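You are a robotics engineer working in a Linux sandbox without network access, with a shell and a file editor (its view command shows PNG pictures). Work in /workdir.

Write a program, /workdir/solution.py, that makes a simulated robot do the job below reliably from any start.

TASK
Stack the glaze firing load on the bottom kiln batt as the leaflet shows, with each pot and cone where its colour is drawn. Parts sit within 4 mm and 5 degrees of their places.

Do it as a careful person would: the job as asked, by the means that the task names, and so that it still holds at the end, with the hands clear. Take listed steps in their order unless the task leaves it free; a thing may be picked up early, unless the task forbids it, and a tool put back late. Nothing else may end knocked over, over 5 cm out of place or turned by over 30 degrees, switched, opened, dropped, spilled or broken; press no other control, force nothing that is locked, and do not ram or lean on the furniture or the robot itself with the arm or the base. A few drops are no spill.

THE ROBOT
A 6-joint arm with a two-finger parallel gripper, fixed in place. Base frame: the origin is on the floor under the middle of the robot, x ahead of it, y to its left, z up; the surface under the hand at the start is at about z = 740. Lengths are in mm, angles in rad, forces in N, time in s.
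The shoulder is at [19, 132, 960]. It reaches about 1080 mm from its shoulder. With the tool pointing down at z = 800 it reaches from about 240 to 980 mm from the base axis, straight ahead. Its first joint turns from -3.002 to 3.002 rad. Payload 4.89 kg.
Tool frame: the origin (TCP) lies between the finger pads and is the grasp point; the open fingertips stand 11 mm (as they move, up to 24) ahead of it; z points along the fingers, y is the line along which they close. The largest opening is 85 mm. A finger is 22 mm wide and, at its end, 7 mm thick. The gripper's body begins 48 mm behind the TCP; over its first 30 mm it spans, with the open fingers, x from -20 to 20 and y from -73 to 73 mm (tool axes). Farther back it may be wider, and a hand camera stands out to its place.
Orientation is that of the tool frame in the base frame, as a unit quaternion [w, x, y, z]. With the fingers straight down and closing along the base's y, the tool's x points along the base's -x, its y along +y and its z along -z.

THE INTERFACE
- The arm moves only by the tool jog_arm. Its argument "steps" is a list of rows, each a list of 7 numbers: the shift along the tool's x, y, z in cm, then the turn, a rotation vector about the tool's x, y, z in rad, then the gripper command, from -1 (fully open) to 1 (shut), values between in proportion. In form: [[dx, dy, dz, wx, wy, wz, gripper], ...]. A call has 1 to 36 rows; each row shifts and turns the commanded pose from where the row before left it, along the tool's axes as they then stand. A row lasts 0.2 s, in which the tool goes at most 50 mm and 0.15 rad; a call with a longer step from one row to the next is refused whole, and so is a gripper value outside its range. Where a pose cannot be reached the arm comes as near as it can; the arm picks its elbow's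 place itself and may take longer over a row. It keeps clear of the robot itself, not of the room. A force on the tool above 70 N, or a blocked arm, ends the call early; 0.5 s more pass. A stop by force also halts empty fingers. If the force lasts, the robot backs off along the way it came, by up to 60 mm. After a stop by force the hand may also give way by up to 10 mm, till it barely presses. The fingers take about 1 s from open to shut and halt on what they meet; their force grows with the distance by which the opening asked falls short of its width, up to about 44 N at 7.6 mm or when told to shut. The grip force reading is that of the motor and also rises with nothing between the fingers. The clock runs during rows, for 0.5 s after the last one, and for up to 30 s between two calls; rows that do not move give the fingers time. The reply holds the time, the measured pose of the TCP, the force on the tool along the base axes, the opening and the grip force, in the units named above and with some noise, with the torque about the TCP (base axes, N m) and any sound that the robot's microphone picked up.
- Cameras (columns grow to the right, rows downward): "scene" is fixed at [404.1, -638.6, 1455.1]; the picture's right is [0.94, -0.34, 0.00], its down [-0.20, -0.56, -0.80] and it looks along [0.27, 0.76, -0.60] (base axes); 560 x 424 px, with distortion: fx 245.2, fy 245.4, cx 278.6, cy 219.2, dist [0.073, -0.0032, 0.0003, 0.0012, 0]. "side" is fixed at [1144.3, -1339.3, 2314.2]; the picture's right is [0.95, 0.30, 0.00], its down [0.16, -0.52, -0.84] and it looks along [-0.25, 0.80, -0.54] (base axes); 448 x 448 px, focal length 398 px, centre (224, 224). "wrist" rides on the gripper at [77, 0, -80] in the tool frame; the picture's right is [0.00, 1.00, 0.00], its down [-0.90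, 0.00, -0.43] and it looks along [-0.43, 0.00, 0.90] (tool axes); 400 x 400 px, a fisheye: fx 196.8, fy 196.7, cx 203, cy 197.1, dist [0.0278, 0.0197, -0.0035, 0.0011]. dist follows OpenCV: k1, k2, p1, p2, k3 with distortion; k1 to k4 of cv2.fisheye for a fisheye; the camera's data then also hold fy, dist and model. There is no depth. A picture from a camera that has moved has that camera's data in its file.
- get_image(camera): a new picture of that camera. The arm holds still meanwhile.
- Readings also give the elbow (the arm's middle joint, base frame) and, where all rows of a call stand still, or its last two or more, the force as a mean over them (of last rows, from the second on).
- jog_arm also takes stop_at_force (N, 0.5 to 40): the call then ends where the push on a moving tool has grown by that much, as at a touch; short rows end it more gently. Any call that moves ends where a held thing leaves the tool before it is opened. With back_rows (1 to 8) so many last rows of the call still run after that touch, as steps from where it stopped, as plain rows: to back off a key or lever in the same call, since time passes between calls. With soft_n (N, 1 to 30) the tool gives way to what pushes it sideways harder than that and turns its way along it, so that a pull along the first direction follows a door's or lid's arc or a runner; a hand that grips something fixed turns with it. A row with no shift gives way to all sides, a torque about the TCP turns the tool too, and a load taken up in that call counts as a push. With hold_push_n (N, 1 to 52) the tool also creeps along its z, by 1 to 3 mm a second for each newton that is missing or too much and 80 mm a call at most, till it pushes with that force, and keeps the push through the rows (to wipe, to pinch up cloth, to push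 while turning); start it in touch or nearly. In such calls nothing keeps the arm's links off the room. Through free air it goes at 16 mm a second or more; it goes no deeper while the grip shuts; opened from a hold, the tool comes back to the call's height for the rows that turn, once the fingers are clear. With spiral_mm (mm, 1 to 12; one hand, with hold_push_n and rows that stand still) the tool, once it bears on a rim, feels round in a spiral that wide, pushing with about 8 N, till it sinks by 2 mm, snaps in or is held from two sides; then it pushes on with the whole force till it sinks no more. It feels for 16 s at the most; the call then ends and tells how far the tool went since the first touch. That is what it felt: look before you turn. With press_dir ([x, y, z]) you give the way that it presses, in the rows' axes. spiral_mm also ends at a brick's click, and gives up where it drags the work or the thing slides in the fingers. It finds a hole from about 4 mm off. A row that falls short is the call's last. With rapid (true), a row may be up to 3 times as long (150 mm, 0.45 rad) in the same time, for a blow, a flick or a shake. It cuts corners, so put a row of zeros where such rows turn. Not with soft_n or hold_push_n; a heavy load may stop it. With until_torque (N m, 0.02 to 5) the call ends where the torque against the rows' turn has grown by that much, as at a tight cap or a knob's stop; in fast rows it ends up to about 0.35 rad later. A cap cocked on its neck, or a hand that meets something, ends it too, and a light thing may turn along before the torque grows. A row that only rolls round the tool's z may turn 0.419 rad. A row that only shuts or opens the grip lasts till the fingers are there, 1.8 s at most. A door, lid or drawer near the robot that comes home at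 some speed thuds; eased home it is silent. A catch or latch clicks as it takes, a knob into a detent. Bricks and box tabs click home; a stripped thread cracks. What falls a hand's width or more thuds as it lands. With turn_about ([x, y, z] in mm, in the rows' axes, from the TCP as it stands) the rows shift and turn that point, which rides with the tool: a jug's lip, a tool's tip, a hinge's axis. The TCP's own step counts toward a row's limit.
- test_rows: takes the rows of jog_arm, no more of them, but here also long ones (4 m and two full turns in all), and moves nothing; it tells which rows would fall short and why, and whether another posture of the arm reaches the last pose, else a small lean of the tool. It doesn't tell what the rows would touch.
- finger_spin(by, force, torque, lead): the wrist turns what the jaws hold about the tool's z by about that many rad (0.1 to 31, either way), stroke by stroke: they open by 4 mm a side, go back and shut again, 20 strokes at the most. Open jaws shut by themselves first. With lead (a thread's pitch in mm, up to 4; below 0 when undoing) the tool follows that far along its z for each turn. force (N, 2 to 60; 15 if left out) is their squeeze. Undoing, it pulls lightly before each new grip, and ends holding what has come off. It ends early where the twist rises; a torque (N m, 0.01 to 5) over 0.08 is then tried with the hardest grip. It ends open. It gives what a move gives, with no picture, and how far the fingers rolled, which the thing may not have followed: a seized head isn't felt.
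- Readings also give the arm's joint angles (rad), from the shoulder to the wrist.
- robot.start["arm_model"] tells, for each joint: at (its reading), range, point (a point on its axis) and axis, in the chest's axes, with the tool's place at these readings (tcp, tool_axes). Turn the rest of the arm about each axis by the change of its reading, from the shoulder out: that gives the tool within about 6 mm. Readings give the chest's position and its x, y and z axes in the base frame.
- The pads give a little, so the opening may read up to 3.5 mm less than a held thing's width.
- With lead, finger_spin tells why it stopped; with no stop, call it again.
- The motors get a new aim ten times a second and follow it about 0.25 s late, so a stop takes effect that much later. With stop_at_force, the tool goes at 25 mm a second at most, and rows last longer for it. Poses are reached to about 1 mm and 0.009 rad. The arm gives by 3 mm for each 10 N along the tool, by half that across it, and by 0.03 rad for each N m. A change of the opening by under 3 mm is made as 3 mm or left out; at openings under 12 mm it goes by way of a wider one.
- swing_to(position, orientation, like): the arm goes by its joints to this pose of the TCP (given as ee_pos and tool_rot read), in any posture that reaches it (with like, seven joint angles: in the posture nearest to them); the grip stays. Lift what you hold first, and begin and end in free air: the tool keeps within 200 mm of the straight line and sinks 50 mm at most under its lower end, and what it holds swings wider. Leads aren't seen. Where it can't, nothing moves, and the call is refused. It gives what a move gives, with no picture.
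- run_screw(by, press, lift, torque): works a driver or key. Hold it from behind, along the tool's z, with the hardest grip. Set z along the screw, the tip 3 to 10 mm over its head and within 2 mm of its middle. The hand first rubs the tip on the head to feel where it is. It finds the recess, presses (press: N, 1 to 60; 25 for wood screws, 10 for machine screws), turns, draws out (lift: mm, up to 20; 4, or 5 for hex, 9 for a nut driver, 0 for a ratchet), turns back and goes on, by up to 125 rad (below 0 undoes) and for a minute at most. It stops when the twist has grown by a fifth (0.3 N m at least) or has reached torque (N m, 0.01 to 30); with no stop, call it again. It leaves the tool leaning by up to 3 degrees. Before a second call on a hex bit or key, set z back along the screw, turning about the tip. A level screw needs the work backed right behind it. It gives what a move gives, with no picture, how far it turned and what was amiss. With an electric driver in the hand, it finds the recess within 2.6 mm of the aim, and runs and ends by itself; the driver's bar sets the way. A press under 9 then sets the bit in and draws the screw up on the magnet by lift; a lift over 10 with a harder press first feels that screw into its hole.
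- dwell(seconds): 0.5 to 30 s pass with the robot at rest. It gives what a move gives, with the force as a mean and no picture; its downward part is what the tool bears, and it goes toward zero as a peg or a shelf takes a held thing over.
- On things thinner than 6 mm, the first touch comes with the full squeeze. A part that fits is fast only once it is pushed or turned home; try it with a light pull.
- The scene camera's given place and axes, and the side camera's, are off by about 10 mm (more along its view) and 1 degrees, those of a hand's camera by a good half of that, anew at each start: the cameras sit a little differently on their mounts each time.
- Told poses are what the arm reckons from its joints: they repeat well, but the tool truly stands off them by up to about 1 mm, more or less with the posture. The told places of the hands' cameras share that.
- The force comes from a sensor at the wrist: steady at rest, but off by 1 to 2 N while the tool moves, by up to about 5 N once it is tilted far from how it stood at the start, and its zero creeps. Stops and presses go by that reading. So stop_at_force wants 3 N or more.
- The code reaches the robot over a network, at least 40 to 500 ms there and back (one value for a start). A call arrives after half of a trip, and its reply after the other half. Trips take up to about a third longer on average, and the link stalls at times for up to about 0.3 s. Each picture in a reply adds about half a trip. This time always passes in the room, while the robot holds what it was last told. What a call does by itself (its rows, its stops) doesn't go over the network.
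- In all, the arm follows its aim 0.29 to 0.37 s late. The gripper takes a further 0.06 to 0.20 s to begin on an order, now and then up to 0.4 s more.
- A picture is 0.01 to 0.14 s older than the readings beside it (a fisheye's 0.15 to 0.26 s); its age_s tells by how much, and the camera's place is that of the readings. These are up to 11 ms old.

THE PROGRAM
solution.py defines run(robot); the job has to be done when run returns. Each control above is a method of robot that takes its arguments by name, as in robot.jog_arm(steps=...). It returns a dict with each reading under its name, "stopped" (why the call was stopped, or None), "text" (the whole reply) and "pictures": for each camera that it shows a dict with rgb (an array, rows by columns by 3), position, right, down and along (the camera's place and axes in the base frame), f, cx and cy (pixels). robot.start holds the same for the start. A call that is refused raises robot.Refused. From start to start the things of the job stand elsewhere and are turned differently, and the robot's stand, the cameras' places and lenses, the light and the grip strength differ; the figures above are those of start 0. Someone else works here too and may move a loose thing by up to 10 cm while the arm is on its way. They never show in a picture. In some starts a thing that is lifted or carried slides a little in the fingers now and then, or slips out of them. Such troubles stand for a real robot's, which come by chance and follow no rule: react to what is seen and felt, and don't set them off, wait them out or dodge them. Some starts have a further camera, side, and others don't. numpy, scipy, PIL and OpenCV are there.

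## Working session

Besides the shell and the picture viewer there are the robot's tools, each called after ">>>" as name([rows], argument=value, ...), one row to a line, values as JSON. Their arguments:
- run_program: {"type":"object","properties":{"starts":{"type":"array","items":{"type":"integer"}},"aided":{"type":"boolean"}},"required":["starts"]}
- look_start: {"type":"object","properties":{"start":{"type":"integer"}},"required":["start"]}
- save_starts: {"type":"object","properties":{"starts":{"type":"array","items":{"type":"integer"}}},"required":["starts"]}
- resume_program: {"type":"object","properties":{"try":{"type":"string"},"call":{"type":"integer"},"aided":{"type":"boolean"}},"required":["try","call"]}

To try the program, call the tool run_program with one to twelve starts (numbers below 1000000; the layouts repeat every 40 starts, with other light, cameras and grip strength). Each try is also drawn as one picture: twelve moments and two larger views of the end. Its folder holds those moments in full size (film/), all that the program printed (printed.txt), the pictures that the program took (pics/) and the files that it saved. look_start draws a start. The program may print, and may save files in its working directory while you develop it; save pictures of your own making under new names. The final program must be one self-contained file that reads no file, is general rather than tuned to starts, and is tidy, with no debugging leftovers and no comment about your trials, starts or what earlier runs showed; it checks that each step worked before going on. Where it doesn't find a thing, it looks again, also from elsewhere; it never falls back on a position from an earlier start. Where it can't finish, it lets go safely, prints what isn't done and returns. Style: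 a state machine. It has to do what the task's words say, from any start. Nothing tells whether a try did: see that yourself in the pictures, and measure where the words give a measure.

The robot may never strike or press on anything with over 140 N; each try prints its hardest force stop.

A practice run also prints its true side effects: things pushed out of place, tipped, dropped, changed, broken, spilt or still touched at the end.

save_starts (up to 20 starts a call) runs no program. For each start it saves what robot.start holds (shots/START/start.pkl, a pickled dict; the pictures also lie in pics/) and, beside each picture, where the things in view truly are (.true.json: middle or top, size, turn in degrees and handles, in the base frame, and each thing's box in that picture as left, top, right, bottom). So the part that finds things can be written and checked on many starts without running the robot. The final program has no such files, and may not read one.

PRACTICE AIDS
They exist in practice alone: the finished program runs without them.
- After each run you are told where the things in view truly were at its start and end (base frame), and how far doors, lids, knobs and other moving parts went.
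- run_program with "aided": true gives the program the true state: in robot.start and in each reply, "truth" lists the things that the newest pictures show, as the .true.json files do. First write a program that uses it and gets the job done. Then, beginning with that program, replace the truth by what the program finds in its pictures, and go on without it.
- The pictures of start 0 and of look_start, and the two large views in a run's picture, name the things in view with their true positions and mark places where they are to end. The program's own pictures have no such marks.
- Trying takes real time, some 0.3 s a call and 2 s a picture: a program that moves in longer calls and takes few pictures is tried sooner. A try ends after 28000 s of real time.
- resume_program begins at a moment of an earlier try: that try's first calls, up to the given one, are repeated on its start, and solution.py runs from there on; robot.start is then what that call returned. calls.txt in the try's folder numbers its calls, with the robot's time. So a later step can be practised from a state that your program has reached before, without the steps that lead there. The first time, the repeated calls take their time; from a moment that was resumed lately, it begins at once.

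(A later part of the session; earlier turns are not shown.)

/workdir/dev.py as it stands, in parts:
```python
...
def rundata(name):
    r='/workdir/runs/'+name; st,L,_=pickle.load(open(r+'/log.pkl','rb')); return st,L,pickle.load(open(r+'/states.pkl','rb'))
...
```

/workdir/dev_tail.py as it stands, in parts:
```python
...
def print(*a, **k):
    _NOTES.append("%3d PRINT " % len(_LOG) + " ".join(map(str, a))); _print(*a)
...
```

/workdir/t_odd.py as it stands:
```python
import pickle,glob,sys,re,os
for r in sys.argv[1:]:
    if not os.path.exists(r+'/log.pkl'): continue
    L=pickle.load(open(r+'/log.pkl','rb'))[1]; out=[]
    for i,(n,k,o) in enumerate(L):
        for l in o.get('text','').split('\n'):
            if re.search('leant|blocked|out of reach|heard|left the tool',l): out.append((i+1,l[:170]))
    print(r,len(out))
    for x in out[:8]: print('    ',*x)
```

>>> run_program(starts=[1040,1042,1043,1044,1046,1055,1067,1069], aided=true)

```text
start 1040: the program ran to its end; ended at 758 s after 315 calls; force stops 0; side effects: none; picture: runs/019_start1040/film.png
truly, at the start (base frame, mm): bottom kiln batt middle [774.0, 35.0, 750.0], turned 95.0 degrees; kiln prop middle [588.0, -344.0, 776.0], turned 131.0 degrees; round setter middle [905.0, -318.0, 754.0], turned 90.0 degrees; kiln prop middle [636.0, -174.0, 785.0], turned 84.0 degrees; round setter middle [729.0, -231.0, 754.0], turned 17.0 degrees; kiln prop middle [610.0, 29.0, 776.0], turned -146.0 degrees; round setter middle [942.0, -91.0, 751.0], turned 81.0 degrees; blue thumb pot middle [859.0, -171.0, 771.0], turned -7.0 degrees; yellow thumb pot middle [745.0, -331.0, 771.0], turned -10.0 degrees; teal thumb pot middle [824.0, -318.0, 771.0], turned 90.0 degrees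; pink thumb pot middle [876.0, -239.0, 771.0], turned -81.0 degrees; green thumb pot middle [728.0, -123.0, 771.0], turned -92.0 degrees; perforated shelf middle [709.0, 337.0, 773.0], turned 89.0 degrees; cone holder middle [919.0, 353.0, 757.0], turned 55.0 degrees; red firing cone middle [827.0, 395.0, 779.0], turned 89.0 degrees; white firing cone middle [825.0, 275.0, 779.0], turned 89.0 degrees
truly, at the end (base frame, mm): bottom kiln batt middle [774.0, 35.0, 750.0], turned 95.0 degrees; round setter middle [737.0, 92.0, 757.0], turned 109.0 degrees; kiln prop middle [840.0, -48.0, 788.0], turned 98.0 degrees; round setter middle [748.0, -29.0, 757.0], turned 40.0 degrees; kiln prop middle [717.0, 30.0, 788.0], turned -118.0 degrees; blue thumb pot middle [748.0, -28.0, 779.0], turned -1.0 degrees; teal thumb pot middle [739.0, 92.0, 779.0], turned 112.0 degrees; pink thumb pot middle [747.0, -34.0, 848.0], turned -63.0 degrees; green thumb pot middle [734.0, 96.0, 848.0], turned -68.0 degrees; perforated shelf middle [776.0, 34.0, 822.0], turned 95.0 degrees; cone holder middle [824.0, 39.0, 834.0], turned 94.0 degrees; red firing cone middle [826.0, 6.0, 860.0], turned -146.0 degrees; white firing cone middle [826.0, 39.0, 860.0], turned 94.0 degrees; grey firing cone middle [820.0, 73.0, 860.0], turned -24.0 degrees; ware board middle [790.0, -230.0, 744.0], turned 90.0 degrees; leaflet middle [463.0, 67.0, 873.0], turned 88.0 degrees
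pick: the fingers shut to 44 mm on the setter
The load is stacked.
calls 315 real 1344 cpu 148

start 1042: the program ran to its end; ended at 795 s after 327 calls; force stops 0; side effects: none; picture: runs/019_start1042/film.png
truly, at the start (base frame, mm): bottom kiln batt middle [769.0, 199.0, 750.0], turned -76.0 degrees; kiln prop middle [687.0, -169.0, 785.0], turned -41.0 degrees; round setter middle [905.0, -168.0, 754.0], turned 90.0 degrees; kiln prop middle [485.0, -150.0, 776.0], turned 37.0 degrees; round setter middle [952.0, -82.0, 754.0], turned 52.0 degrees; kiln prop middle [663.0, 8.0, 785.0], turned 90.0 degrees; round setter middle [725.0, -83.0, 754.0], turned -69.0 degrees; blue thumb pot middle [825.0, 8.0, 771.0], turned 90.0 degrees; yellow thumb pot middle [820.0, -72.0, 771.0], turned 50.0 degrees; teal thumb pot middle [828.0, -199.0, 771.0], turned 178.0 degrees; pink thumb pot middle [892.0, 26.0, 771.0], turned -65.0 degrees; green thumb pot middle [750.0, 25.0, 771.0], turned -102.0 degrees; perforated shelf middle [705.0, 517.0, 773.0], turned 93.0 degrees; cone holder middle [928.0, 428.0, 757.0], turned -33.0 degrees; red firing cone middle [818.0, 584.0, 779.0], turned 93.0 degrees; white firing cone middle [825.0, 464.0, 779.0], turned 93.0 degrees
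truly, at the end (base frame, mm): bottom kiln batt middle [769.0, 199.0, 750.0], turned -76.0 degrees; kiln prop middle [825.0, 213.0, 788.0], turned -3.0 degrees; round setter middle [785.0, 265.0, 757.0], turned 121.0 degrees; kiln prop middle [691.0, 271.0, 788.0], turned 95.0 degrees; round setter middle [733.0, 191.0, 757.0], turned 121.0 degrees; kiln prop middle [733.0, 100.0, 788.0], turned 95.0 degrees; round setter middle [814.0, 149.0, 757.0], turned -53.0 degrees; blue thumb pot middle [786.0, 265.0, 779.0], turned 114.0 degrees; yellow thumb pot middle [733.0, 191.0, 779.0], turned 65.0 degrees; teal thumb pot middle [813.0, 149.0, 779.0], turned -149.0 degrees; pink thumb pot middle [788.0, 272.0, 848.0], turned -54.0 degrees; green thumb pot middle [819.0, 145.0, 848.0], turned -98.0 degrees; perforated shelf middle [768.0, 200.0, 822.0], turned -76.0 degrees; cone holder middle [722.0, 188.0, 834.0], turned -76.0 degrees; red firing cone middle [714.0, 224.0, 860.0], turned 163.0 degrees; white firing cone middle [723.0, 187.0, 860.0], turned 44.0 degrees
The load is stacked.
calls 327 real 1402 cpu 170

start 1043: the program ran to its end; ended at 927 s after 360 calls; force stops 0; side effects: none; picture: runs/019_start1043/film.png
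truly, at the start (base frame, mm): bottom kiln batt middle [765.0, 110.0, 750.0], turned 93.0 degrees; kiln prop middle [651.0, -277.0, 785.0], turned -123.0 degrees; round setter middle [942.0, -298.0, 754.0], turned 4.0 degrees; kiln prop middle [715.0, -200.0, 785.0], turned 100.0 degrees; round setter middle [896.0, -160.0, 754.0], turned 147.0 degrees; kiln prop middle [675.0, -38.0, 776.0], turned -87.0 degrees; round setter middle [899.0, -52.0, 754.0], turned 78.0 degrees; blue thumb pot middle [818.0, -67.0, 771.0], turned 71.0 degrees; yellow thumb pot middle [737.0, -277.0, 771.0], turned 41.0 degrees; teal thumb pot middle [843.0, -290.0, 771.0], turned -33.0 degrees; pink thumb pot middle [824.0, -180.0, 771.0], turned 90.0 degrees; green thumb pot middle [724.0, -116.0, 771.0], turned 133.0 degrees; perforated shelf middle [705.0, 415.0, 773.0], turned 90.0 degrees; cone holder middle [919.0, 410.0, 757.0], turned -70.0 degrees; red firing cone middle [822.0, 475.0, 779.0], turned 90.0 degrees; white firing cone middle [822.0, 355.0, 779.0], turned 90.0 degrees
truly, at the end (base frame, mm): bottom kiln batt middle [765.0, 110.0, 750.0], turned 93.0 degrees; round setter middle [732.0, 168.0, 757.0], turned 58.0 degrees; kiln prop middle [828.0, 26.0, 788.0], turned 113.0 degrees; round setter middle [736.0, 48.0, 757.0], turned 154.0 degrees; kiln prop middle [708.0, 107.0, 788.0], turned -95.0 degrees; blue thumb pot middle [738.0, 48.0, 779.0], turned 78.0 degrees; pink thumb pot middle [734.0, 42.0, 848.0], turned 105.0 degrees; green thumb pot middle [726.0, 174.0, 848.0], turned 152.0 degrees; perforated shelf middle [766.0, 110.0, 822.0], turned 93.0 degrees; cone holder middle [814.0, 112.0, 834.0], turned 93.0 degrees; red firing cone middle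 [815.0, 76.0, 860.0], turned -27.0 degrees; white firing cone middle [816.0, 112.0, 860.0], turned 96.0 degrees; grey firing cone middle [811.0, 146.0, 860.0], turned -28.0 degrees; leaflet middle [495.0, 92.0, 873.0], turned 88.0 degrees; ware board middle [790.0, -180.0, 744.0], turned 90.0 degrees; ware board middle [780.0, 415.0, 754.0], turned 90.0 degrees
pick: the fingers shut to 44 mm on the setter
The load is stacked.
calls 360 real 1684 cpu 209

start 1044: the program ran to its end; ended at 823 s after 317 calls; force stops 0; side effects: none; picture: runs/019_start1044/film.png
truly, at the start (base frame, mm): bottom kiln batt middle [800.0, 50.0, 750.0], turned 90.0 degrees; kiln prop middle [537.0, -341.0, 776.0], turned 109.0 degrees; round setter middle [827.0, -331.0, 754.0], turned 117.0 degrees; kiln prop middle [643.0, -213.0, 785.0], turned -179.0 degrees; round setter middle [910.0, -278.0, 754.0], turned -150.0 degrees; kiln prop middle [628.0, 72.0, 776.0], turned 109.0 degrees; round setter middle [840.0, -118.0, 754.0], turned -168.0 degrees; blue thumb pot middle [728.0, -208.0, 771.0], turned 95.0 degrees; yellow thumb pot middle [728.0, -306.0, 771.0], turned 66.0 degrees; teal thumb pot middle [926.0, -167.0, 771.0], turned 144.0 degrees; pink thumb pot middle [832.0, -219.0, 771.0], turned -30.0 degrees; green thumb pot middle [741.0, -84.0, 764.0], turned -177.0 degrees; perforated shelf middle [727.0, 330.0, 773.0], turned 82.0 degrees; cone holder middle [927.0, 263.0, 757.0], turned -111.0 degrees; red firing cone middle [851.0, 375.0, 779.0], turned 82.0 degrees; white firing cone middle [835.0, 256.0, 779.0], turned 82.0 degrees
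truly, at the end (base frame, mm): bottom kiln batt middle [800.0, 50.0, 750.0], turned 90.0 degrees; kiln prop middle [859.0, 138.0, 788.0], turned 162.0 degrees; round setter middle [768.0, 109.0, 757.0], turned 152.0 degrees; kiln prop middle [859.0, -38.0, 788.0], turned -155.0 degrees; kiln prop middle [742.0, 50.0, 788.0], turned 106.0 degrees; round setter middle [769.0, -11.0, 757.0], turned -166.0 degrees; pink thumb pot middle [764.0, -15.0, 848.0], turned -24.0 degrees; green thumb pot middle [765.0, 117.0, 848.0], turned 26.0 degrees; perforated shelf middle [801.0, 51.0, 822.0], turned 90.0 degrees; cone holder middle [849.0, 50.0, 834.0], turned -90.0 degrees; red firing cone middle [848.0, 17.0, 860.0], turned -151.0 degrees; white firing cone middle [852.0, 50.0, 860.0], turned 91.0 degrees; grey firing cone middle [849.0, 89.0, 860.0], turned -151.0 degrees; leaflet middle [466.0, -22.0, 873.0], turned 90.0 degrees; ware board middle [791.0, -235.0, 744.0], turned 89.0 degrees; ware board middle [801.0, 321.0, 754.0], turned 82.0 degrees
pick: stopped in row 4: the held thing left the tool; the commanded pose is now the measured one
The load is stacked.
calls 317 real 1517 cpu 191

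start 1046: the program ran to its end; ended at 814 s after 303 calls; force stops 0; side effects: none; picture: runs/019_start1046/film.png
truly, at the start (base frame, mm): bottom kiln batt middle [817.0, 83.0, 750.0], turned 168.0 degrees; kiln prop middle [527.0, -294.0, 776.0], turned -47.0 degrees; round setter middle [926.0, -289.0, 754.0], turned 124.0 degrees; kiln prop middle [582.0, -255.0, 776.0], turned 149.0 degrees; round setter middle [953.0, -173.0, 754.0], turned -169.0 degrees; kiln prop middle [643.0, -104.0, 785.0], turned 158.0 degrees; round setter middle [899.0, -78.0, 754.0], turned 89.0 degrees; blue thumb pot middle [838.0, -152.0, 771.0], turned -98.0 degrees; yellow thumb pot middle [738.0, -301.0, 771.0], turned -74.0 degrees; teal thumb pot middle [825.0, -268.0, 771.0], turned 90.0 degrees; pink thumb pot middle [749.0, -165.0, 771.0], turned -60.0 degrees; green thumb pot middle [744.0, -92.0, 771.0], turned 90.0 degrees; perforated shelf middle [725.0, 405.0, 773.0], turned 89.0 degrees; cone holder middle [948.0, 280.0, 757.0], turned -6.0 degrees; red firing cone middle [844.0, 463.0, 779.0], turned 89.0 degrees; white firing cone middle [842.0, 343.0, 779.0], turned 89.0 degrees
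truly, at the end (base frame, mm): bottom kiln batt middle [817.0, 83.0, 750.0], turned 168.0 degrees; kiln prop middle [915.0, 121.0, 788.0], turned 8.0 degrees; round setter middle [824.0, 119.0, 757.0], turned 154.0 degrees; kiln prop middle [743.0, 158.0, 788.0], turned -169.0 degrees; round setter middle [751.0, 63.0, 757.0], turned -107.0 degrees; kiln prop middle [806.0, 26.0, 788.0], turned 177.0 degrees; blue thumb pot middle [869.0, 39.0, 779.0], turned -87.0 degrees; yellow thumb pot middle [826.0, 117.0, 779.0], turned -38.0 degrees; pink thumb pot middle [875.0, 33.0, 848.0], turned -39.0 degrees; green thumb pot middle [746.0, 60.0, 848.0], turned 101.0 degrees; perforated shelf middle [818.0, 82.0, 822.0], turned 168.0 degrees; cone holder middle [827.0, 129.0, 834.0], turned -12.0 degrees; red firing cone middle [863.0, 120.0, 860.0], turned 48.0 degrees; white firing cone middle [829.0, 127.0, 860.0], turned 48.0 degrees; grey firing cone middle [789.0, 136.0, 860.0], turned -73.0 degrees; ware board middle [790.0, -180.0, 744.0], turned 90.0 degrees
The load is stacked.
calls 303 real 1379 cpu 147

start 1055: the program ran to its end; ended at 843 s after 332 calls; force stops 0; side effects: none; picture: runs/019_start1055/film.png
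truly, at the start (base frame, mm): bottom kiln batt middle [910.0, 40.0, 750.0], turned 98.0 degrees; kiln prop middle [738.0, -328.0, 785.0], turned 40.0 degrees; round setter middle [990.0, -335.0, 754.0], turned -31.0 degrees; kiln prop middle [539.0, -202.0, 776.0], turned -115.0 degrees; round setter middle [1003.0, -226.0, 754.0], turned 136.0 degrees; kiln prop middle [706.0, -25.0, 776.0], turned 61.0 degrees; round setter middle [878.0, -146.0, 754.0], turned -151.0 degrees; blue thumb pot middle [899.0, -230.0, 771.0], turned -112.0 degrees; yellow thumb pot middle [960.0, -144.0, 771.0], turned 72.0 degrees; teal thumb pot middle [884.0, -333.0, 771.0], turned -151.0 degrees; pink thumb pot middle [798.0, -219.0, 771.0], turned -44.0 degrees; green thumb pot middle [777.0, -126.0, 771.0], turned 161.0 degrees; perforated shelf middle [777.0, 309.0, 773.0], turned 94.0 degrees; cone holder middle [1001.0, 314.0, 757.0], turned 79.0 degrees; red firing cone middle [890.0, 376.0, 779.0], turned 94.0 degrees; white firing cone middle [898.0, 257.0, 779.0], turned 94.0 degrees
truly, at the end (base frame, mm): bottom kiln batt middle [910.0, 40.0, 750.0], turned 98.0 degrees; kiln prop middle [980.0, -38.0, 788.0], turned 71.0 degrees; round setter middle [945.0, 46.0, 757.0], turned 4.0 degrees; kiln prop middle [955.0, 136.0, 788.0], turned -136.0 degrees; round setter middle [870.0, 95.0, 757.0], turned -155.0 degrees; kiln prop middle [853.0, 32.0, 788.0], turned 72.0 degrees; round setter middle [887.0, -23.0, 757.0], turned -142.0 degrees; blue thumb pot middle [887.0, -23.0, 779.0], turned -99.0 degrees; yellow thumb pot middle [946.0, 45.0, 779.0], turned 91.0 degrees; teal thumb pot middle [870.0, 95.0, 779.0], turned -121.0 degrees; pink thumb pot middle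 [884.0, -29.0, 848.0], turned -36.0 degrees; green thumb pot middle [866.0, 102.0, 848.0], turned -174.0 degrees; perforated shelf middle [911.0, 41.0, 822.0], turned 98.0 degrees; cone holder middle [959.0, 48.0, 834.0], turned -81.0 degrees; red firing cone middle [966.0, 13.0, 860.0], turned 98.0 degrees; white firing cone middle [960.0, 49.0, 860.0], turned 92.0 degrees
The load is stacked.
calls 332 real 1667 cpu 295

start 1067: the program ran to its end; ended at 711 s after 302 calls; force stops 0; side effects: none; picture: runs/019_start1067/film.png
truly, at the start (base frame, mm): bottom kiln batt middle [780.0, -9.0, 750.0], turned 88.0 degrees; kiln prop middle [582.0, -391.0, 753.0], turned 92.0 degrees; round setter middle [906.0, -385.0, 754.0], turned -66.0 degrees; kiln prop middle [471.0, -337.0, 776.0], turned -94.0 degrees; round setter middle [945.0, -224.0, 754.0], turned 167.0 degrees; kiln prop middle [636.0, -123.0, 776.0], turned 158.0 degrees; round setter middle [930.0, -137.0, 751.0], turned 122.0 degrees; blue thumb pot middle [735.0, -167.0, 771.0], turned 177.0 degrees; yellow thumb pot middle [744.0, -368.0, 771.0], turned 90.0 degrees; teal thumb pot middle [826.0, -328.0, 771.0], turned 27.0 degrees; pink thumb pot middle [819.0, -259.0, 771.0], turned 91.0 degrees; green thumb pot middle [726.0, -263.0, 771.0], turned 165.0 degrees; perforated shelf middle [712.0, 295.0, 773.0], turned 87.0 degrees; cone holder middle [928.0, 192.0, 757.0], turned -120.0 degrees; red firing cone middle [832.0, 348.0, 779.0], turned 87.0 degrees; white firing cone middle [826.0, 228.0, 779.0], turned 87.0 degrees
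truly, at the end (base frame, mm): bottom kiln batt middle [780.0, -9.0, 750.0], turned 88.0 degrees; kiln prop middle [841.0, 76.0, 788.0], turned -164.0 degrees; round setter middle [750.0, 51.0, 757.0], turned -23.0 degrees; kiln prop middle [835.0, -100.0, 788.0], turned -52.0 degrees; round setter middle [745.0, -69.0, 757.0], turned 180.0 degrees; kiln prop middle [722.0, -8.0, 788.0], turned 153.0 degrees; round setter middle [816.0, -11.0, 757.0], turned 132.0 degrees; blue thumb pot middle [745.0, -69.0, 779.0], turned 178.0 degrees; yellow thumb pot middle [816.0, -12.0, 779.0], turned 119.0 degrees; teal thumb pot middle [751.0, 51.0, 779.0], turned 49.0 degrees; pink thumb pot middle [741.0, -76.0, 848.0], turned 106.0 degrees; green thumb pot middle [746.0, 57.0, 848.0], turned -167.0 degrees; perforated shelf middle [779.0, -10.0, 822.0], turned 88.0 degrees; cone holder middle [827.0, -12.0, 834.0], turned -92.0 degrees; red firing cone middle [826.0, -45.0, 860.0], turned -152.0 degrees; white firing cone middle [829.0, -12.0, 860.0], turned 88.0 degrees
The load is stacked.
calls 302 real 1268 cpu 145

start 1069: the program ran to its end; ended at 874 s after 304 calls; force stops 0; side effects: none; picture: runs/019_start1069/film.png
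truly, at the start (base frame, mm): bottom kiln batt middle [845.0, 174.0, 750.0], turned -7.0 degrees; kiln prop middle [638.0, -244.0, 785.0], turned 10.0 degrees; round setter middle [874.0, -252.0, 754.0], turned -157.0 degrees; kiln prop middle [573.0, -66.0, 753.0], turned 83.0 degrees; round setter middle [953.0, -150.0, 754.0], turned -167.0 degrees; kiln prop middle [655.0, 247.0, 776.0], turned -1.0 degrees; round setter middle [906.0, -42.0, 754.0], turned 90.0 degrees; blue thumb pot middle [825.0, -42.0, 771.0], turned 90.0 degrees; yellow thumb pot middle [726.0, -136.0, 771.0], turned 37.0 degrees; teal thumb pot middle [770.0, -224.0, 771.0], turned 69.0 degrees; pink thumb pot middle [870.0, -122.0, 771.0], turned -39.0 degrees; green thumb pot middle [724.0, -49.0, 771.0], turned -150.0 degrees; perforated shelf middle [717.0, 435.0, 773.0], turned 89.0 degrees; cone holder middle [923.0, 523.0, 757.0], turned -151.0 degrees; red firing cone middle [835.0, 494.0, 779.0], turned 89.0 degrees; white firing cone middle [834.0, 374.0, 779.0], turned 89.0 degrees
truly, at the end (base frame, mm): bottom kiln batt middle [845.0, 174.0, 750.0], turned -7.0 degrees; kiln prop middle [925.0, 106.0, 788.0], turned 47.0 degrees; round setter middle [788.0, 212.0, 757.0], turned -123.0 degrees; kiln prop middle [852.0, 231.0, 788.0], turned -167.0 degrees; round setter middle [908.0, 199.0, 757.0], turned -147.0 degrees; kiln prop middle [751.0, 126.0, 788.0], turned -11.0 degrees; round setter middle [840.0, 138.0, 757.0], turned 101.0 degrees; blue thumb pot middle [789.0, 213.0, 779.0], turned 104.0 degrees; yellow thumb pot middle [841.0, 139.0, 779.0], turned 58.0 degrees; teal thumb pot middle [909.0, 199.0, 779.0], turned 106.0 degrees; pink thumb pot middle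 [782.0, 217.0, 848.0], turned -16.0 degrees; green thumb pot middle [914.0, 201.0, 848.0], turned -138.0 degrees; perforated shelf middle [844.0, 173.0, 822.0], turned -7.0 degrees; cone holder middle [838.0, 126.0, 834.0], turned 173.0 degrees; red firing cone middle [803.0, 131.0, 860.0], turned 114.0 degrees; white firing cone middle [839.0, 127.0, 860.0], turned 114.0 degrees
The load is stacked.
calls 304 real 1568 cpu 187
```

```bash
cd /workdir && export OMP_NUM_THREADS=1 OPENBLAS_NUM_THREADS=1 && cat t_end.py && python t_end.py runs/019_* && python t_odd.py runs/019_*; grep -h PRINT runs/019_*/notes.txt; ls runs/019_start1040
```

```text
"""Errors of the finished load: from a run's aided log, or from 'truly, at the end' lines pasted into a file."""
import sys,pickle,re,numpy as np
def errors(T):
    b=[t for t in T if 'batt' in t[0]][0]; a=np.radians(b[2]); R=np.array([[np.cos(a),np.sin(a)],[-np.sin(a),np.cos(a)]])
    S=[(-60,32),(0,-36),(60,32)]
    W={'setter':(S,757),'prop':([(0,58),(-88,-58),(88,-58)],788),'blue':([S[0]],779),'yellow':([S[1]],779),'teal':([S[2]],779),'pink':([(-66,36)],848),'green':([(66,36)],848),
       'shelf':([(0,0)],822),'holder':([(0,-48)],834),'red':([(-36,-48)],860),'white':([(0,-48)],860),'grey':([(36,-48)],860)}
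    out=[]
    for n,c,y,*r in T:
        k=next((k for k in W if k in n),None)
        if not k: continue
        p=R@(np.array(c[:2])-b[1][:2])
        if 'firing' in n: t=np.radians(y-b[2]); p=p+2.27*np.array([-np.sin(t),np.cos(t)])
        d=min(np.hypot(*(p-s)) for s in W[k][0]); per={'shelf':360,'holder':180}.get(k,120 if 'firing' in n else 0)
        turn=(y-b[2]+per/2)%per-per/2 if per else 0
        out.append((k,round(float(d),1),round(c[2]-W[k][1]),round(turn),r[0] if r else 0))
    return out
def show(name,T):
    E=errors(T); print(name,len(E),'worst',max((e[1],e[0]) for e in E),'dz',max(abs(e[2]) for e in E),'turn',max((abs(e[3]),e[0]) for e in E),'tilt',max(e[4] for e in E))
for r in sys.argv[1:]:
    if r.endswith('.txt'):
        for l in open(r):
            if 'middle' in l: show(l.split()[0],[(n.strip(),list(map(float,c.split(','))),float(y)) for n,c,y in re.findall(r'([a-z ]+) middle \[([^\]]+)\], turned ([-\d.]+)',l.split(':')[-1])])
        continue
    st,L,*_=pickle.load(open(r+'/log.pkl','rb')); T={}
    for n,k,o in [l for l in L if l[0]=='get_image'][-3:]:
        for t in o.get('truth',[]): T[t['name'],tuple(t['centre'])]=(t['name'],t['centre'],t['yaw'],t['tilt'])
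    show(r,list(T.values()))
runs/019_start1040 15 worst (3.1, 'pink') dz 0 turn (1, 'white') tilt 0
runs/019_start1042 15 worst (1.6, 'white') dz 0 turn (1, 'red') tilt 0
runs/019_start1043 15 worst (2.1, 'setter') dz 0 turn (3, 'white') tilt 0
runs/019_start1044 15 worst (2.2, 'yellow') dz 0 turn (1, 'white') tilt 0
runs/019_start1046 15 worst (1.9, 'yellow') dz 0 turn (0, 'yellow') tilt 0
runs/019_start1055 15 worst (2.2, 'white') dz 0 turn (6, 'white') tilt 0
runs/019_start1067 15 worst (2.4, 'pink') dz 0 turn (0, 'yellow') tilt 0
runs/019_start1069 15 worst (2.6, 'red') dz 0 turn (1, 'white') tilt 0
runs/019_start1040 0
runs/019_start1042 0
runs/019_start1043 0
runs/019_start1044 1
     242 stopped in row 4: the held thing left the tool; the commanded pose is now the measured one
runs/019_start1046 0
runs/019_start1055 0
runs/019_start1067 0
runs/019_start1069 0
 51 PRINT pick: the fingers shut to 44 mm on the setter
315 PRINT The load is stacked.
327 PRINT The load is stacked.
 51 PRINT pick: the fingers shut to 44 mm on the setter
360 PRINT The load is stacked.
242 PRINT pick: stopped in row 4: the held thing left the tool; the commanded pose is now the measured one
317 PRINT The load is stacked.
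303 PRINT The load is stacked.
332 PRINT The load is stacked.
302 PRINT The load is stacked.
304 PRINT The load is stacked.
calls.txt
film
film.png
log.pkl
notes.txt
pics
printed.txt
solution.py
states.pkl
```

```bash
cd /workdir && grep -n "" runs/019_start1055/notes.txt | tail -95 | cut -d: -f2- | cut -c1-190
```

```text
254 1341 gripped <-0.4 0.1 0.0 y-0.2 t0.2> [-0.60 1.20 0.10] 28.20 37.90
256 1349 == CARRY
257 1372 == PLACE
258 1374 in hand True [-0.40 0.63 0.02] 0.16 0.66 126 28.20
258 1374 track shelf <-0.4 0.4 0.0 y-0.1 t0.0> 0.64 302
259 1387 touch True [0.19 -0.23 0.97] [1.00 -0.60 0.80]
259 1387 == RELEASE
261 1393 == CHECK
262 1396 track shelf <0.0 -0.1 0.0 y0.1 t0.0> 0.72 422
262 1396 check <0.8 -0.4 0.0 y-0.1 t0.0> 0.73 179
262 1396 == CHOOSE
262 1398 plan step 8: white cone at [0.0, 0.0] on the holder <896.9 257.5 749.0 y-29.1 t0.0> 2.29 (15.00 None 0.00 4.00 0.14 0.00 [0.17 1.08 0.86 2.05 1.66 0.67])
262 1398 == LOCATE
264 1407 locate [1.93 -0.96 0.00] 0.63 0.98 79 (0.99 0.99 0.97)
264 1407 == PICK
267 1416 gripped <0.1 -0.2 -0.3 y-0.3 t0.3> [0.40 0.00 -0.20] 13.40 23.90
269 1421 == CARRY
270 1428 == PLACE
271 1430 in hand True [0.41 0.45 0.01] -0.05 0.47 28 13.40
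271 1431 track holder <0.2 -0.4 0.0 y0.1 t0.0> 0.81 201
273 1437 in hand True [0.39 0.37 0.01] -0.04 0.68 30 13.40
273 1437 track holder <0.3 0.0 0.0 y0.2 t0.0> 0.73 163
274 1450 probe 0 True [-1.54 -0.17 0.29] [0.50 0.40 0.80]
274 1450 == RELEASE
276 1454 == CHECK
277 1455 track holder <0.7 0.8 -0.0 y0.0 t0.0> 0.79 194
277 1455 check <-1.0 -0.9 -0.0 y-122.1 t0.0> 0.82 79
277 1455 == CHOOSE
277 1457 plan step 8: grey cone at [36.0, 0.0] on the holder <892.7 316.7 749.0 y85.7 t0.0> 2.49 (15.00 None 0.00 4.00 0.28 4.19 [0.27 1.10 0.86 2.14 1.78 0.85])
277 1457 == LOCATE
279 1463 locate [3.15 -0.41 0.00] 0.58 0.92 79 (0.99 0.95)
279 1463 == PICK
282 1472 gripped <-0.3 -0.6 -0.2 y0.1 t0.5> [0.70 0.00 -0.10] 13.40 23.50
284 1478 == CARRY
285 1483 == PLACE
286 1485 in hand True [0.33 0.41 0.01] -0.02 0.53 35 13.40
286 1485 track holder <0.0 -0.0 0.0 y0.2 t0.0> 0.70 206
288 1494 in hand True [0.10 0.09 0.00] 0.00 0.61 35 13.40
288 1494 track holder <-0.5 -0.3 0.0 y-0.3 t0.0> 0.68 183
290 1508 probe 0 True [-0.12 0.14 0.27] [0.50 0.20 0.40]
290 1508 == RELEASE
292 1516 == CHECK
293 1517 track holder <0.8 1.1 -0.0 y0.5 t0.0> 0.73 195
293 1517 check <-0.4 -1.7 -0.0 y-0.3 t0.0> 0.69 79
293 1517 == CHOOSE
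293 1519 plan step 8: red cone at [-36.0, 0.0] on the holder <889.4 377.0 749.0 y94.0 t0.0> 2.85 (15.00 None 0.00 4.00 0.28 5.24 [0.26 1.09 0.90 2.26 1.48 -0.32])
293 1519 == LOCATE
295 1525 locate [2.04 1.92 0.00] 0.76 0.98 79 (0.98)
295 1525 == PICK
298 1533 gripped <-0.3 0.3 0.6 y-0.2 t0.1> [0.20 0.70 0.00] 13.40 23.30
300 1539 == CARRY
301 1549 == PLACE
302 1551 in hand True [1.36 0.76 -0.00] 0.16 0.74 42 13.40
302 1551 track holder <0.5 -0.0 0.0 y0.1 t0.0> 0.72 191
304 1561 in hand True [0.27 0.02 -0.01] 0.09 0.68 42 13.40
304 1561 track holder <0.2 -0.1 0.0 y0.2 t0.0> 0.67 168
307 1576 probe 0 True [0.22 0.51 0.00] [0.10 0.70 0.10]
307 1576 == RELEASE
309 1583 == CHECK
310 1584 track holder <-0.3 0.1 0.0 y0.0 t0.0> 0.71 181
310 1584 check <1.4 -1.6 0.0 y1.8 t0.0> 0.72 79
310 1584 == CHOOSE
310 1584 == INSPECT
316 1602 track shelf <0.3 -0.3 0.0 y0.1 t0.0> 0.60 1119
316 1602 review step 6: pink pot at [-66.0, 36.0] on the shelf <0.6 0.0 0.0 y-5.2 t0.0> 0.63 305
316 1602 review step 6: green pot at [66.0, 36.0] on the shelf <0.9 -0.6 0.0 y3.8 t0.0> 0.66 310
316 1602 review step 7: terracotta holder at [0.0, -48.0] on the shelf <2.0 0.8 0.0 y0.8 t0.0> 0.70 526
316 1602 == CHOOSE
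316 1606 plan step 7: terracotta holder at [0.0, -48.0] on the shelf <958.6 49.8 825.6 y99.1 t0.0> 3.75 (2.00 None 0.00 7.00 0.42 3.14 [0.02 1.20 0.49 1.75 1.99 1.42])
316 1606 == LOCATE
318 1615 locate [-0.49 -0.56 0.00] 0.56 0.67 141 (0.73 0.83 0.73)
318 1616 track shelf <-0.3 0.1 0.0 y-0.0 t0.0> 0.74 412
318 1616 == PICK
321 1630 gripped <-0.3 -0.6 -0.3 y0.1 t0.1> [1.40 -0.80 0.30] 28.20 38.70
321 1630 == NUDGE
322 1636 nudged [-0.36 -0.12 -0.10]
322 1636 == RELEASE
324 1641 == CHECK
325 1644 track shelf <-0.1 0.1 0.0 y-0.0 t0.0> 0.73 370
325 1644 check <0.8 -1.4 0.0 y0.3 t0.0> 0.70 143
325 1644 == CHOOSE
325 1644 == CHOOSE
325 1644 == CHOOSE
325 1644 == CHOOSE
325 1644 == INSPECT
331 1660 track shelf <0.6 0.0 0.0 y-0.1 t0.0> 0.62 1166
331 1660 review step 6: pink pot at [-66.0, 36.0] on the shelf <0.7 -0.1 0.0 y3.4 t0.0> 0.63 355
331 1661 review step 6: green pot at [66.0, 36.0] on the shelf <0.9 -0.5 0.0 y1.6 t0.0> 0.63 363
331 1661 review step 7: terracotta holder at [0.0, -48.0] on the shelf <0.8 -1.6 0.0 y0.3 t0.0> 0.72 511
331 1661 review step 8: red cone at [-36.0, 0.0] on the holder <0.3 0.9 0.1 y-1.1 t0.1> 0.57 208
331 1661 review step 8: white cone at [0.0, 0.0] on the holder <0.6 1.2 -0.0 y-6.5 t0.1> 0.66 211
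331 1661 review step 8: grey cone at [36.0, 0.0] on the holder <0.7 0.7 -0.1 y2.0 t0.1> 0.52 211
331 1661 == CHOOSE
331 1661 == FINISH
332 PRINT The load is stacked.
```

```bash
cd /workdir && for s in 1040 1043; do echo == $s; awk '$1>=44 && $1<=75' runs/019_start$s/notes.txt | grep -v "candidates\|recheck" | cut -c1-200 | head -48; done; grep -n "pink" runs/019_start1040/notes.txt | cut -c1-200
```

```text
== 1040
 46  159 camera [0.37 0.81 11.35 -0.15 0.57 -0.13] <774.9 34.3 740.0 y94.7 t0.0> <709.2 336.4 769.1 y88.8 t0.0>
 46  165 boards (<790.7 -230.6 740.0 y90.0 t0.0> 0.57) (<784.6 334.6 740.0 y88.8 t0.0> 0.56)
 46  168 found white shelf <709.2 336.4 769.0 y88.8 t0.0> 0.66 1693 True
 46  184 found blue pot <859.6 -171.9 749.0 y56.8 t0.0> 0.58 524 True
 46  201 found yellow pot <745.4 -331.9 749.0 y144.6 t0.0> 0.59 616 True
 46  217 found teal pot <824.9 -318.9 749.0 y88.4 t0.0> 0.54 593 True
 46  235 found pink pot <876.4 -240.0 749.0 y91.9 t0.0> 0.59 523 True
 46  246 found green pot <728.5 -123.8 749.0 y146.4 t0.0> 0.55 586 True
 46  262 found terracotta holder <919.5 352.0 749.0 y-124.6 t0.0> 0.73 981 True
 46  275 found white setter <942.4 -93.2 746.4 y133.5 t13.9> 0.68 444 False
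 46  275 found white setter <729.5 -232.1 749.0 y86.8 t0.0> 0.65 442 True
 46  275 found white setter <906.1 -319.0 749.0 y60.0 t0.0> 0.59 414 True
 46  291 found white prop <636.3 -175.0 749.0 y97.1 t0.0> 0.59 486 True
 46  291 found white prop <610.7 28.1 740.0 y81.7 t0.0> 0.55 572 True
 46  291 found white prop <588.8 -344.6 740.0 y68.3 t0.0> 0.51 565 True
 46  298 found red cone <825.5 393.9 749.0 y90.3 t0.0> 0.51 344 True
 46  306 found white cone <823.3 273.7 749.0 y-35.2 t0.0> 0.58 274 True
 46  312 found grey cone <824.1 334.1 749.0 y88.9 t0.0> 0.52 288 True
 46  312 == CHOOSE
 46  320 plan step 2: white setter at [0.0, -36.0] on the batt <942.4 -93.2 746.4 y133.5 t13.9> 1.23 (2.00 None 0.00 7.00 0.28 [-0.26 1.11 0.85 2.10 1.53 -1.32])
 46  320 == LOCATE
 48  348 locate [0.10 -0.19 -0.04] 0.83 0.92 95 (0.71 0.92)
 48  348 == PICK
 51  354 gripped <-0.2 -0.0 -0.1 y0.0 t0.1> [-0.50 0.50 0.70] 44.50 0.10
 51 PRINT pick: the fingers shut to 44 mm on the setter
 51  354 == RECOVER
 53  357 == SEEK
 59  374 found white setter <962.1 -20.7 740.0 y-7.5 t0.0> 0.70 275 True
 59  374 == CHOOSE
 59  376 plan step 2: white setter at [0.0, -36.0] on the batt <962.1 -20.7 740.0 y-7.5 t0.0> 0.82 (2.00 None 0.00 7.00 0.28 [-0.20 1.11 0.94 2.31 1.48 -0.31])
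 59  376 == LOCATE
 61  385 locate [0.10 0.07 0.00] 0.81 0.88 96 (0.93)
 61  385 == PICK
 64  392 gripped <0.4 0.5 0.2 y-0.2 t0.4> [0.10 -0.50 1.40] 50.40 20.70
 66  398 == CARRY
 67  402 == PLACE
 68  405 in hand True [-0.66 -0.11 -0.01] -0.15 0.52 73 50.40
 68  405 track batt <0.0 -0.1 -0.0 y0.0 t0.0> 0.71 227
 69  414 touch True [-0.20 0.44 0.14] [-0.10 -0.10 1.50]
 69  414 == RELEASE
 71  418 == CHECK
 72  420 track batt <-0.0 0.1 -0.0 y0.0 t0.0> 0.77 281
 72  420 check <-0.4 0.6 -0.0 y-105.9 t0.0> 0.72 96
 72  420 == CHOOSE
 72  424 plan step 2: white setter at [-60.0, 32.0] on the batt <729.5 -232.1 749.0 y86.8 t0.0> 0.75 (2.00 None 0.00 7.00 0.00 [-0.52 0.77 1.50 2.27 1.57 -1.25])
 72  424 == LOCATE
 74  431 locate [0.16 0.31 0.00] 0.78 0.93 96 (0.98 0.93 0.99 0.95 0.98)
 74  431 == PICK
== 1043
 46  163 camera [-3.69 0.66 2.20 0.50 -0.05 0.18] <766.9 109.8 740.0 y93.1 t0.0> <706.7 415.0 769.5 y90.0 t0.0>
 46  167 boards (<791.9 -180.9 740.0 y90.0 t0.0> 0.49) (<782.5 415.4 740.0 y89.9 t0.0> 0.51)
 46  169 found white shelf <706.6 414.8 769.0 y89.9 t0.0> 0.64 1557 True
 46  178 found blue pot <818.9 -68.3 749.0 y102.2 t0.0> 0.47 599 True
 46  186 found yellow pot <738.0 -278.7 749.0 y78.7 t0.0> 0.56 542 True
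 46  201 found teal pot <843.8 -291.7 749.0 y77.3 t0.0> 0.49 593 True
 46  213 found pink pot <825.2 -181.4 749.0 y121.4 t0.0> 0.51 572 True
 46  220 found green pot <725.0 -117.3 749.0 y139.7 t0.0> 0.54 555 True
 46  234 found terracotta holder <921.0 409.7 749.0 y110.1 t0.0> 0.63 1047 True
 46  246 found white setter <943.4 -299.9 749.0 y142.7 t0.0> 0.62 474 True
 46  246 found white setter <897.3 -161.4 749.0 y163.0 t0.0> 0.61 465 True
 46  246 found white setter <900.2 -55.3 749.9 y104.4 t20.6> 0.62 414 False
 46  262 found white prop <676.2 -39.1 740.0 y117.0 t0.0> 0.54 564 True
 46  263 found white prop <651.9 -278.5 749.0 y86.3 t0.0> 0.46 507 True
 46  350 outline prop 90 (0.38 <717.0 -200.4 749.0 y88.0 t0.0>) (0.37 <677.4 -40.0 740.0 y88.0 t0.0>) (0.35 <651.3 -279.2 749.0 y88.0 t0.0>) (0.26 <644.4 568.9 753.0 y-152.0 t90.0>)
 46  350 found white prop <676.2 -39.1 740.0 y117.0 t0.0> 0.54 564 True
 46  350 found white prop <715.8 -201.6 749.0 y95.3 t0.0> 0.46 615 True
 46  350 found white prop <651.9 -278.5 749.0 y86.3 t0.0> 0.46 507 True
 46  354 found red cone <821.4 475.0 749.0 y89.0 t0.0> 0.52 344 True
 46  360 found white cone <821.3 354.4 749.0 y-29.9 t0.0> 0.47 367 True
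 46  363 found grey cone <821.4 414.7 749.0 y-30.2 t0.0> 0.51 345 True
 46  363 == CHOOSE
 46  367 plan step 2: white setter at [-60.0, 32.0] on the batt <900.2 -55.3 749.9 y104.4 t20.6> 0.80 (2.00 None 0.00 7.00 -0.14 [-0.08 1.09 0.94 2.10 2.07 -1.71])
 46  367 == LOCATE
 48  399 locate [-0.75 0.11 -0.24] 0.77 0.93 95 (0.74 0.82 0.97 0.97)
 48  399 == PICK
 51  405 gripped <-0.5 -0.2 0.0 y-0.1 t0.3> [-0.10 0.40 -0.10] 44.30 0.10
 51 PRINT pick: the fingers shut to 44 mm on the setter
 51  405 == RECOVER
 53  408 == SEEK
 59  422 track batt <-0.1 0.2 -0.0 y0.1 t0.0> 0.75 655
 59  422 found blue pot <819.3 -68.5 749.0 y131.1 t0.0> 0.49 357 True
 59  425 found white setter <938.7 38.9 741.4 y19.4 t1.3> 0.67 289 False
 59  425 == CHOOSE
 59  426 plan step 2: white setter at [0.0, -36.0] on the batt <938.7 38.9 741.4 y19.4 t1.3> 0.71 (2.00 None 0.00 7.00 0.14 [-0.12 1.09 0.93 2.17 1.55 -0.19])
 59  426 == LOCATE
 61  434 locate [-0.42 0.00 -0.10] 0.77 0.96 95 (0.84 0.95)
 61  434 == PICK
 64  444 gripped <0.1 -0.2 0.0 y-0.1 t0.3> [0.20 0.60 0.00] 50.80 26.90
 66  449 == CARRY
 67  454 == PLACE
 68  456 in hand True [-0.15 0.40 0.02] 0.16 0.62 72 50.80
 68  456 track batt <0.7 -0.1 0.0 y-0.1 t0.0> 0.78 249
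 69  463 touch True [0.44 -0.03 0.93] [-0.30 0.40 -0.80]
 69  463 == RELEASE
 71  467 == CHECK
 72  468 track batt <-0.5 0.1 -0.0 y-0.0 t0.0> 0.86 282
 72  468 check <-0.0 -0.9 0.0 y-73.0 t0.0> 0.69 95
6: 26   97 read (blue yellow teal pink green) (red white grey) [[112.00 59.00 52.00] [148.00 143.00 130.00] [73.00 72.00 68.00]]
18: 46  235 found pink pot <876.4 -240.0 749.0 y91.9 t0.0> 0.59 523 True
19: 46  235 candidates pink pot (<876.4 -239.8 748.9 y89.6 t0.3> 0.69 0.87) (<877.4 -237.4 824.8 y130.9 t175.6> 0.34 0.78) (<876.5 -239.7 748.8 y28.5 t0.4> 0.68 0.87)
48: 59  374 recheck pink pot <877.0 -241.0 747.8 y96.6 t0.2> 0.57 224 0.53
239:217  998 plan step 6: pink pot at [-66.0, 36.0] on the shelf <876.9 -240.2 749.0 y92.4 t0.0> 0.63 (39 12 0.00 7.00 0.00 [-0.44 1.06 0.85 1.90 1.57 0.82])
335:314 1337 review step 6: pink pot at [-66.0, 36.0] on the shelf <-0.5 -1.8 0.0 y1.7 t0.0> 0.64 323
```

```bash
cd /workdir && export OMP_NUM_THREADS=1 OPENBLAS_NUM_THREADS=1 && cat > t.py <<'E'
from dev import *
for name,a,what in (('019_start1055',255,('holder','firing','shelf','batt')),):
    st,L,S=rundata(name)
    for i,l in enumerate(L):
        if l[0]=='get_image' and i>a:
            print(i+1,[(t['name'][:5],t['centre'][:2],t['yaw']) for t in l[2].get('truth',[]) if any(w in t['name'] for w in what)])
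E
python t.py; cat t_recheck.py | head -5; grep -h "review step 8\|review step 7" runs/01[4-9]_*/notes.txt | awk '{print $6,$7,$(NF-6),$(NF-5),$(NF-3)}' | head -0; grep -c "== NUDGE" runs/01[4-9]_*/notes.txt | grep -v ":0"
```

```text
258 [('botto', [910.0, 40.0], 98.0), ('perfo', [911.0, 41.0], 98.0), ('cone ', [960.0, 49.0], -82.0), ('red f', [890.0, 376.0], 94.0), ('white', [898.0, 257.0], 94.0)]
262 [('botto', [910.0, 40.0], 98.0), ('perfo', [911.0, 41.0], 98.0), ('cone ', [958.0, 48.0], -82.0), ('red f', [890.0, 376.0], 94.0), ('white', [898.0, 257.0], 94.0)]
264 [('botto', [910.0, 40.0], 98.0), ('perfo', [911.0, 41.0], 98.0), ('cone ', [958.0, 48.0], -82.0), ('red f', [890.0, 376.0], 94.0), ('white', [898.0, 257.0], 94.0)]
271 [('botto', [910.0, 40.0], 98.0), ('perfo', [911.0, 41.0], 98.0), ('cone ', [958.0, 48.0], -82.0), ('red f', [890.0, 376.0], 94.0), ('white', [959.0, 50.0], 98.0)]
273 [('botto', [910.0, 40.0], 98.0), ('perfo', [911.0, 41.0], 98.0), ('cone ', [958.0, 48.0], -82.0), ('red f', [890.0, 376.0], 94.0), ('white', [960.0, 50.0], 98.0)]
277 [('botto', [910.0, 40.0], 98.0), ('perfo', [911.0, 41.0], 98.0), ('cone ', [957.0, 49.0], -82.0), ('red f', [890.0, 376.0], 94.0), ('white', [959.0, 49.0], 98.0)]
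279 [('botto', [910.0, 40.0], 98.0), ('perfo', [911.0, 41.0], 98.0), ('cone ', [957.0, 49.0], -82.0), ('red f', [890.0, 376.0], 94.0), ('white', [959.0, 49.0], 98.0)]
286 [('botto', [910.0, 40.0], 98.0), ('perfo', [911.0, 41.0], 98.0), ('cone ', [957.0, 49.0], -82.0), ('red f', [890.0, 376.0], 94.0), ('white', [959.0, 49.0], 98.0)]
288 [('botto', [910.0, 40.0], 98.0), ('perfo', [911.0, 41.0], 98.0), ('cone ', [957.0, 49.0], -82.0), ('red f', [890.0, 376.0], 94.0), ('white', [959.0, 49.0], 98.0)]
293 [('botto', [910.0, 40.0], 98.0), ('perfo', [911.0, 41.0], 98.0), ('cone ', [957.0, 49.0], -81.0), ('red f', [890.0, 376.0], 94.0), ('white', [958.0, 49.0], 101.0)]
295 [('botto', [910.0, 40.0], 98.0), ('perfo', [911.0, 41.0], 98.0), ('cone ', [957.0, 49.0], -81.0), ('red f', [890.0, 376.0], 94.0), ('white', [958.0, 49.0], 101.0)]
302 [('botto', [910.0, 40.0], 98.0), ('perfo', [911.0, 41.0], 98.0), ('cone ', [957.0, 49.0], -81.0), ('red f', [961.0, 12.0], 99.0), ('white', [958.0, 49.0], 101.0)]
304 [('botto', [910.0, 40.0], 98.0), ('perfo', [911.0, 41.0], 98.0), ('cone ', [957.0, 49.0], -81.0), ('red f', [963.0, 13.0], 99.0), ('white', [958.0, 49.0], 101.0)]
310 [('botto', [910.0, 40.0], 98.0), ('perfo', [911.0, 41.0], 98.0), ('cone ', [957.0, 49.0], -81.0), ('red f', [964.0, 14.0], 99.0), ('white', [958.0, 50.0], 92.0)]
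312 [('botto', [910.0, 40.0], 98.0), ('perfo', [911.0, 41.0], 98.0), ('cone ', [957.0, 49.0], -81.0), ('red f', [964.0, 14.0], 99.0), ('white', [958.0, 50.0], 92.0)]
314 [('botto', [910.0, 40.0], 98.0), ('perfo', [911.0, 41.0], 98.0), ('cone ', [957.0, 49.0], -81.0), ('red f', [964.0, 14.0], 99.0), ('white', [958.0, 50.0], 92.0)]
316 [('botto', [910.0, 40.0], 98.0), ('perfo', [911.0, 41.0], 98.0), ('cone ', [957.0, 49.0], -81.0), ('red f', [964.0, 14.0], 99.0), ('white', [958.0, 50.0], 92.0)]
318 [('botto', [910.0, 40.0], 98.0), ('perfo', [911.0, 41.0], 98.0), ('cone ', [957.0, 49.0], -81.0), ('red f', [964.0, 14.0], 99.0), ('white', [958.0, 50.0], 92.0)]
325 [('botto', [910.0, 40.0], 98.0), ('perfo', [911.0, 41.0], 98.0), ('cone ', [959.0, 48.0], -81.0), ('red f', [966.0, 13.0], 98.0), ('white', [960.0, 49.0], 92.0)]
327 [('botto', [910.0, 40.0], 98.0), ('perfo', [911.0, 41.0], 98.0), ('cone ', [959.0, 48.0], -81.0), ('red f', [966.0, 13.0], 98.0), ('white', [960.0, 49.0], 92.0)]
329 [('botto', [910.0, 40.0], 98.0), ('perfo', [911.0, 41.0], 98.0), ('cone ', [959.0, 48.0], -81.0), ('red f', [966.0, 13.0], 98.0), ('white', [960.0, 49.0], 92.0)]
331 [('botto', [910.0, 40.0], 98.0), ('perfo', [911.0, 41.0], 98.0), ('cone ', [959.0, 48.0], -81.0), ('red f', [966.0, 13.0], 98.0), ('white', [960.0, 49.0], 92.0)]
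from dev import *
for r in sys.argv[1:]:
    name=os.path.basename(r); st,L,S=rundata(name)
    for (c,n,D),(c2,_,_) in zip(S,S[1:]):
        if n!='SEEK': continue
runs/014_start59/notes.txt:1
runs/015_start10/notes.txt:1
runs/015_start12/notes.txt:1
runs/015_start14/notes.txt:1
runs/015_start152/notes.txt:1
runs/015_start16/notes.txt:1
runs/015_start17/notes.txt:1
runs/015_start37/notes.txt:1
runs/016_start20/notes.txt:2
runs/016_start31/notes.txt:1
runs/016_start35/notes.txt:2
runs/017_start120/notes.txt:2
runs/017_start123/notes.txt:1
runs/018_start1015/notes.txt:1
runs/018_start1021/notes.txt:1
runs/018_start1036/notes.txt:1
runs/019_start1040/notes.txt:1
runs/019_start1042/notes.txt:2
runs/019_start1043/notes.txt:1
runs/019_start1046/notes.txt:1
runs/019_start1055/notes.txt:1
```

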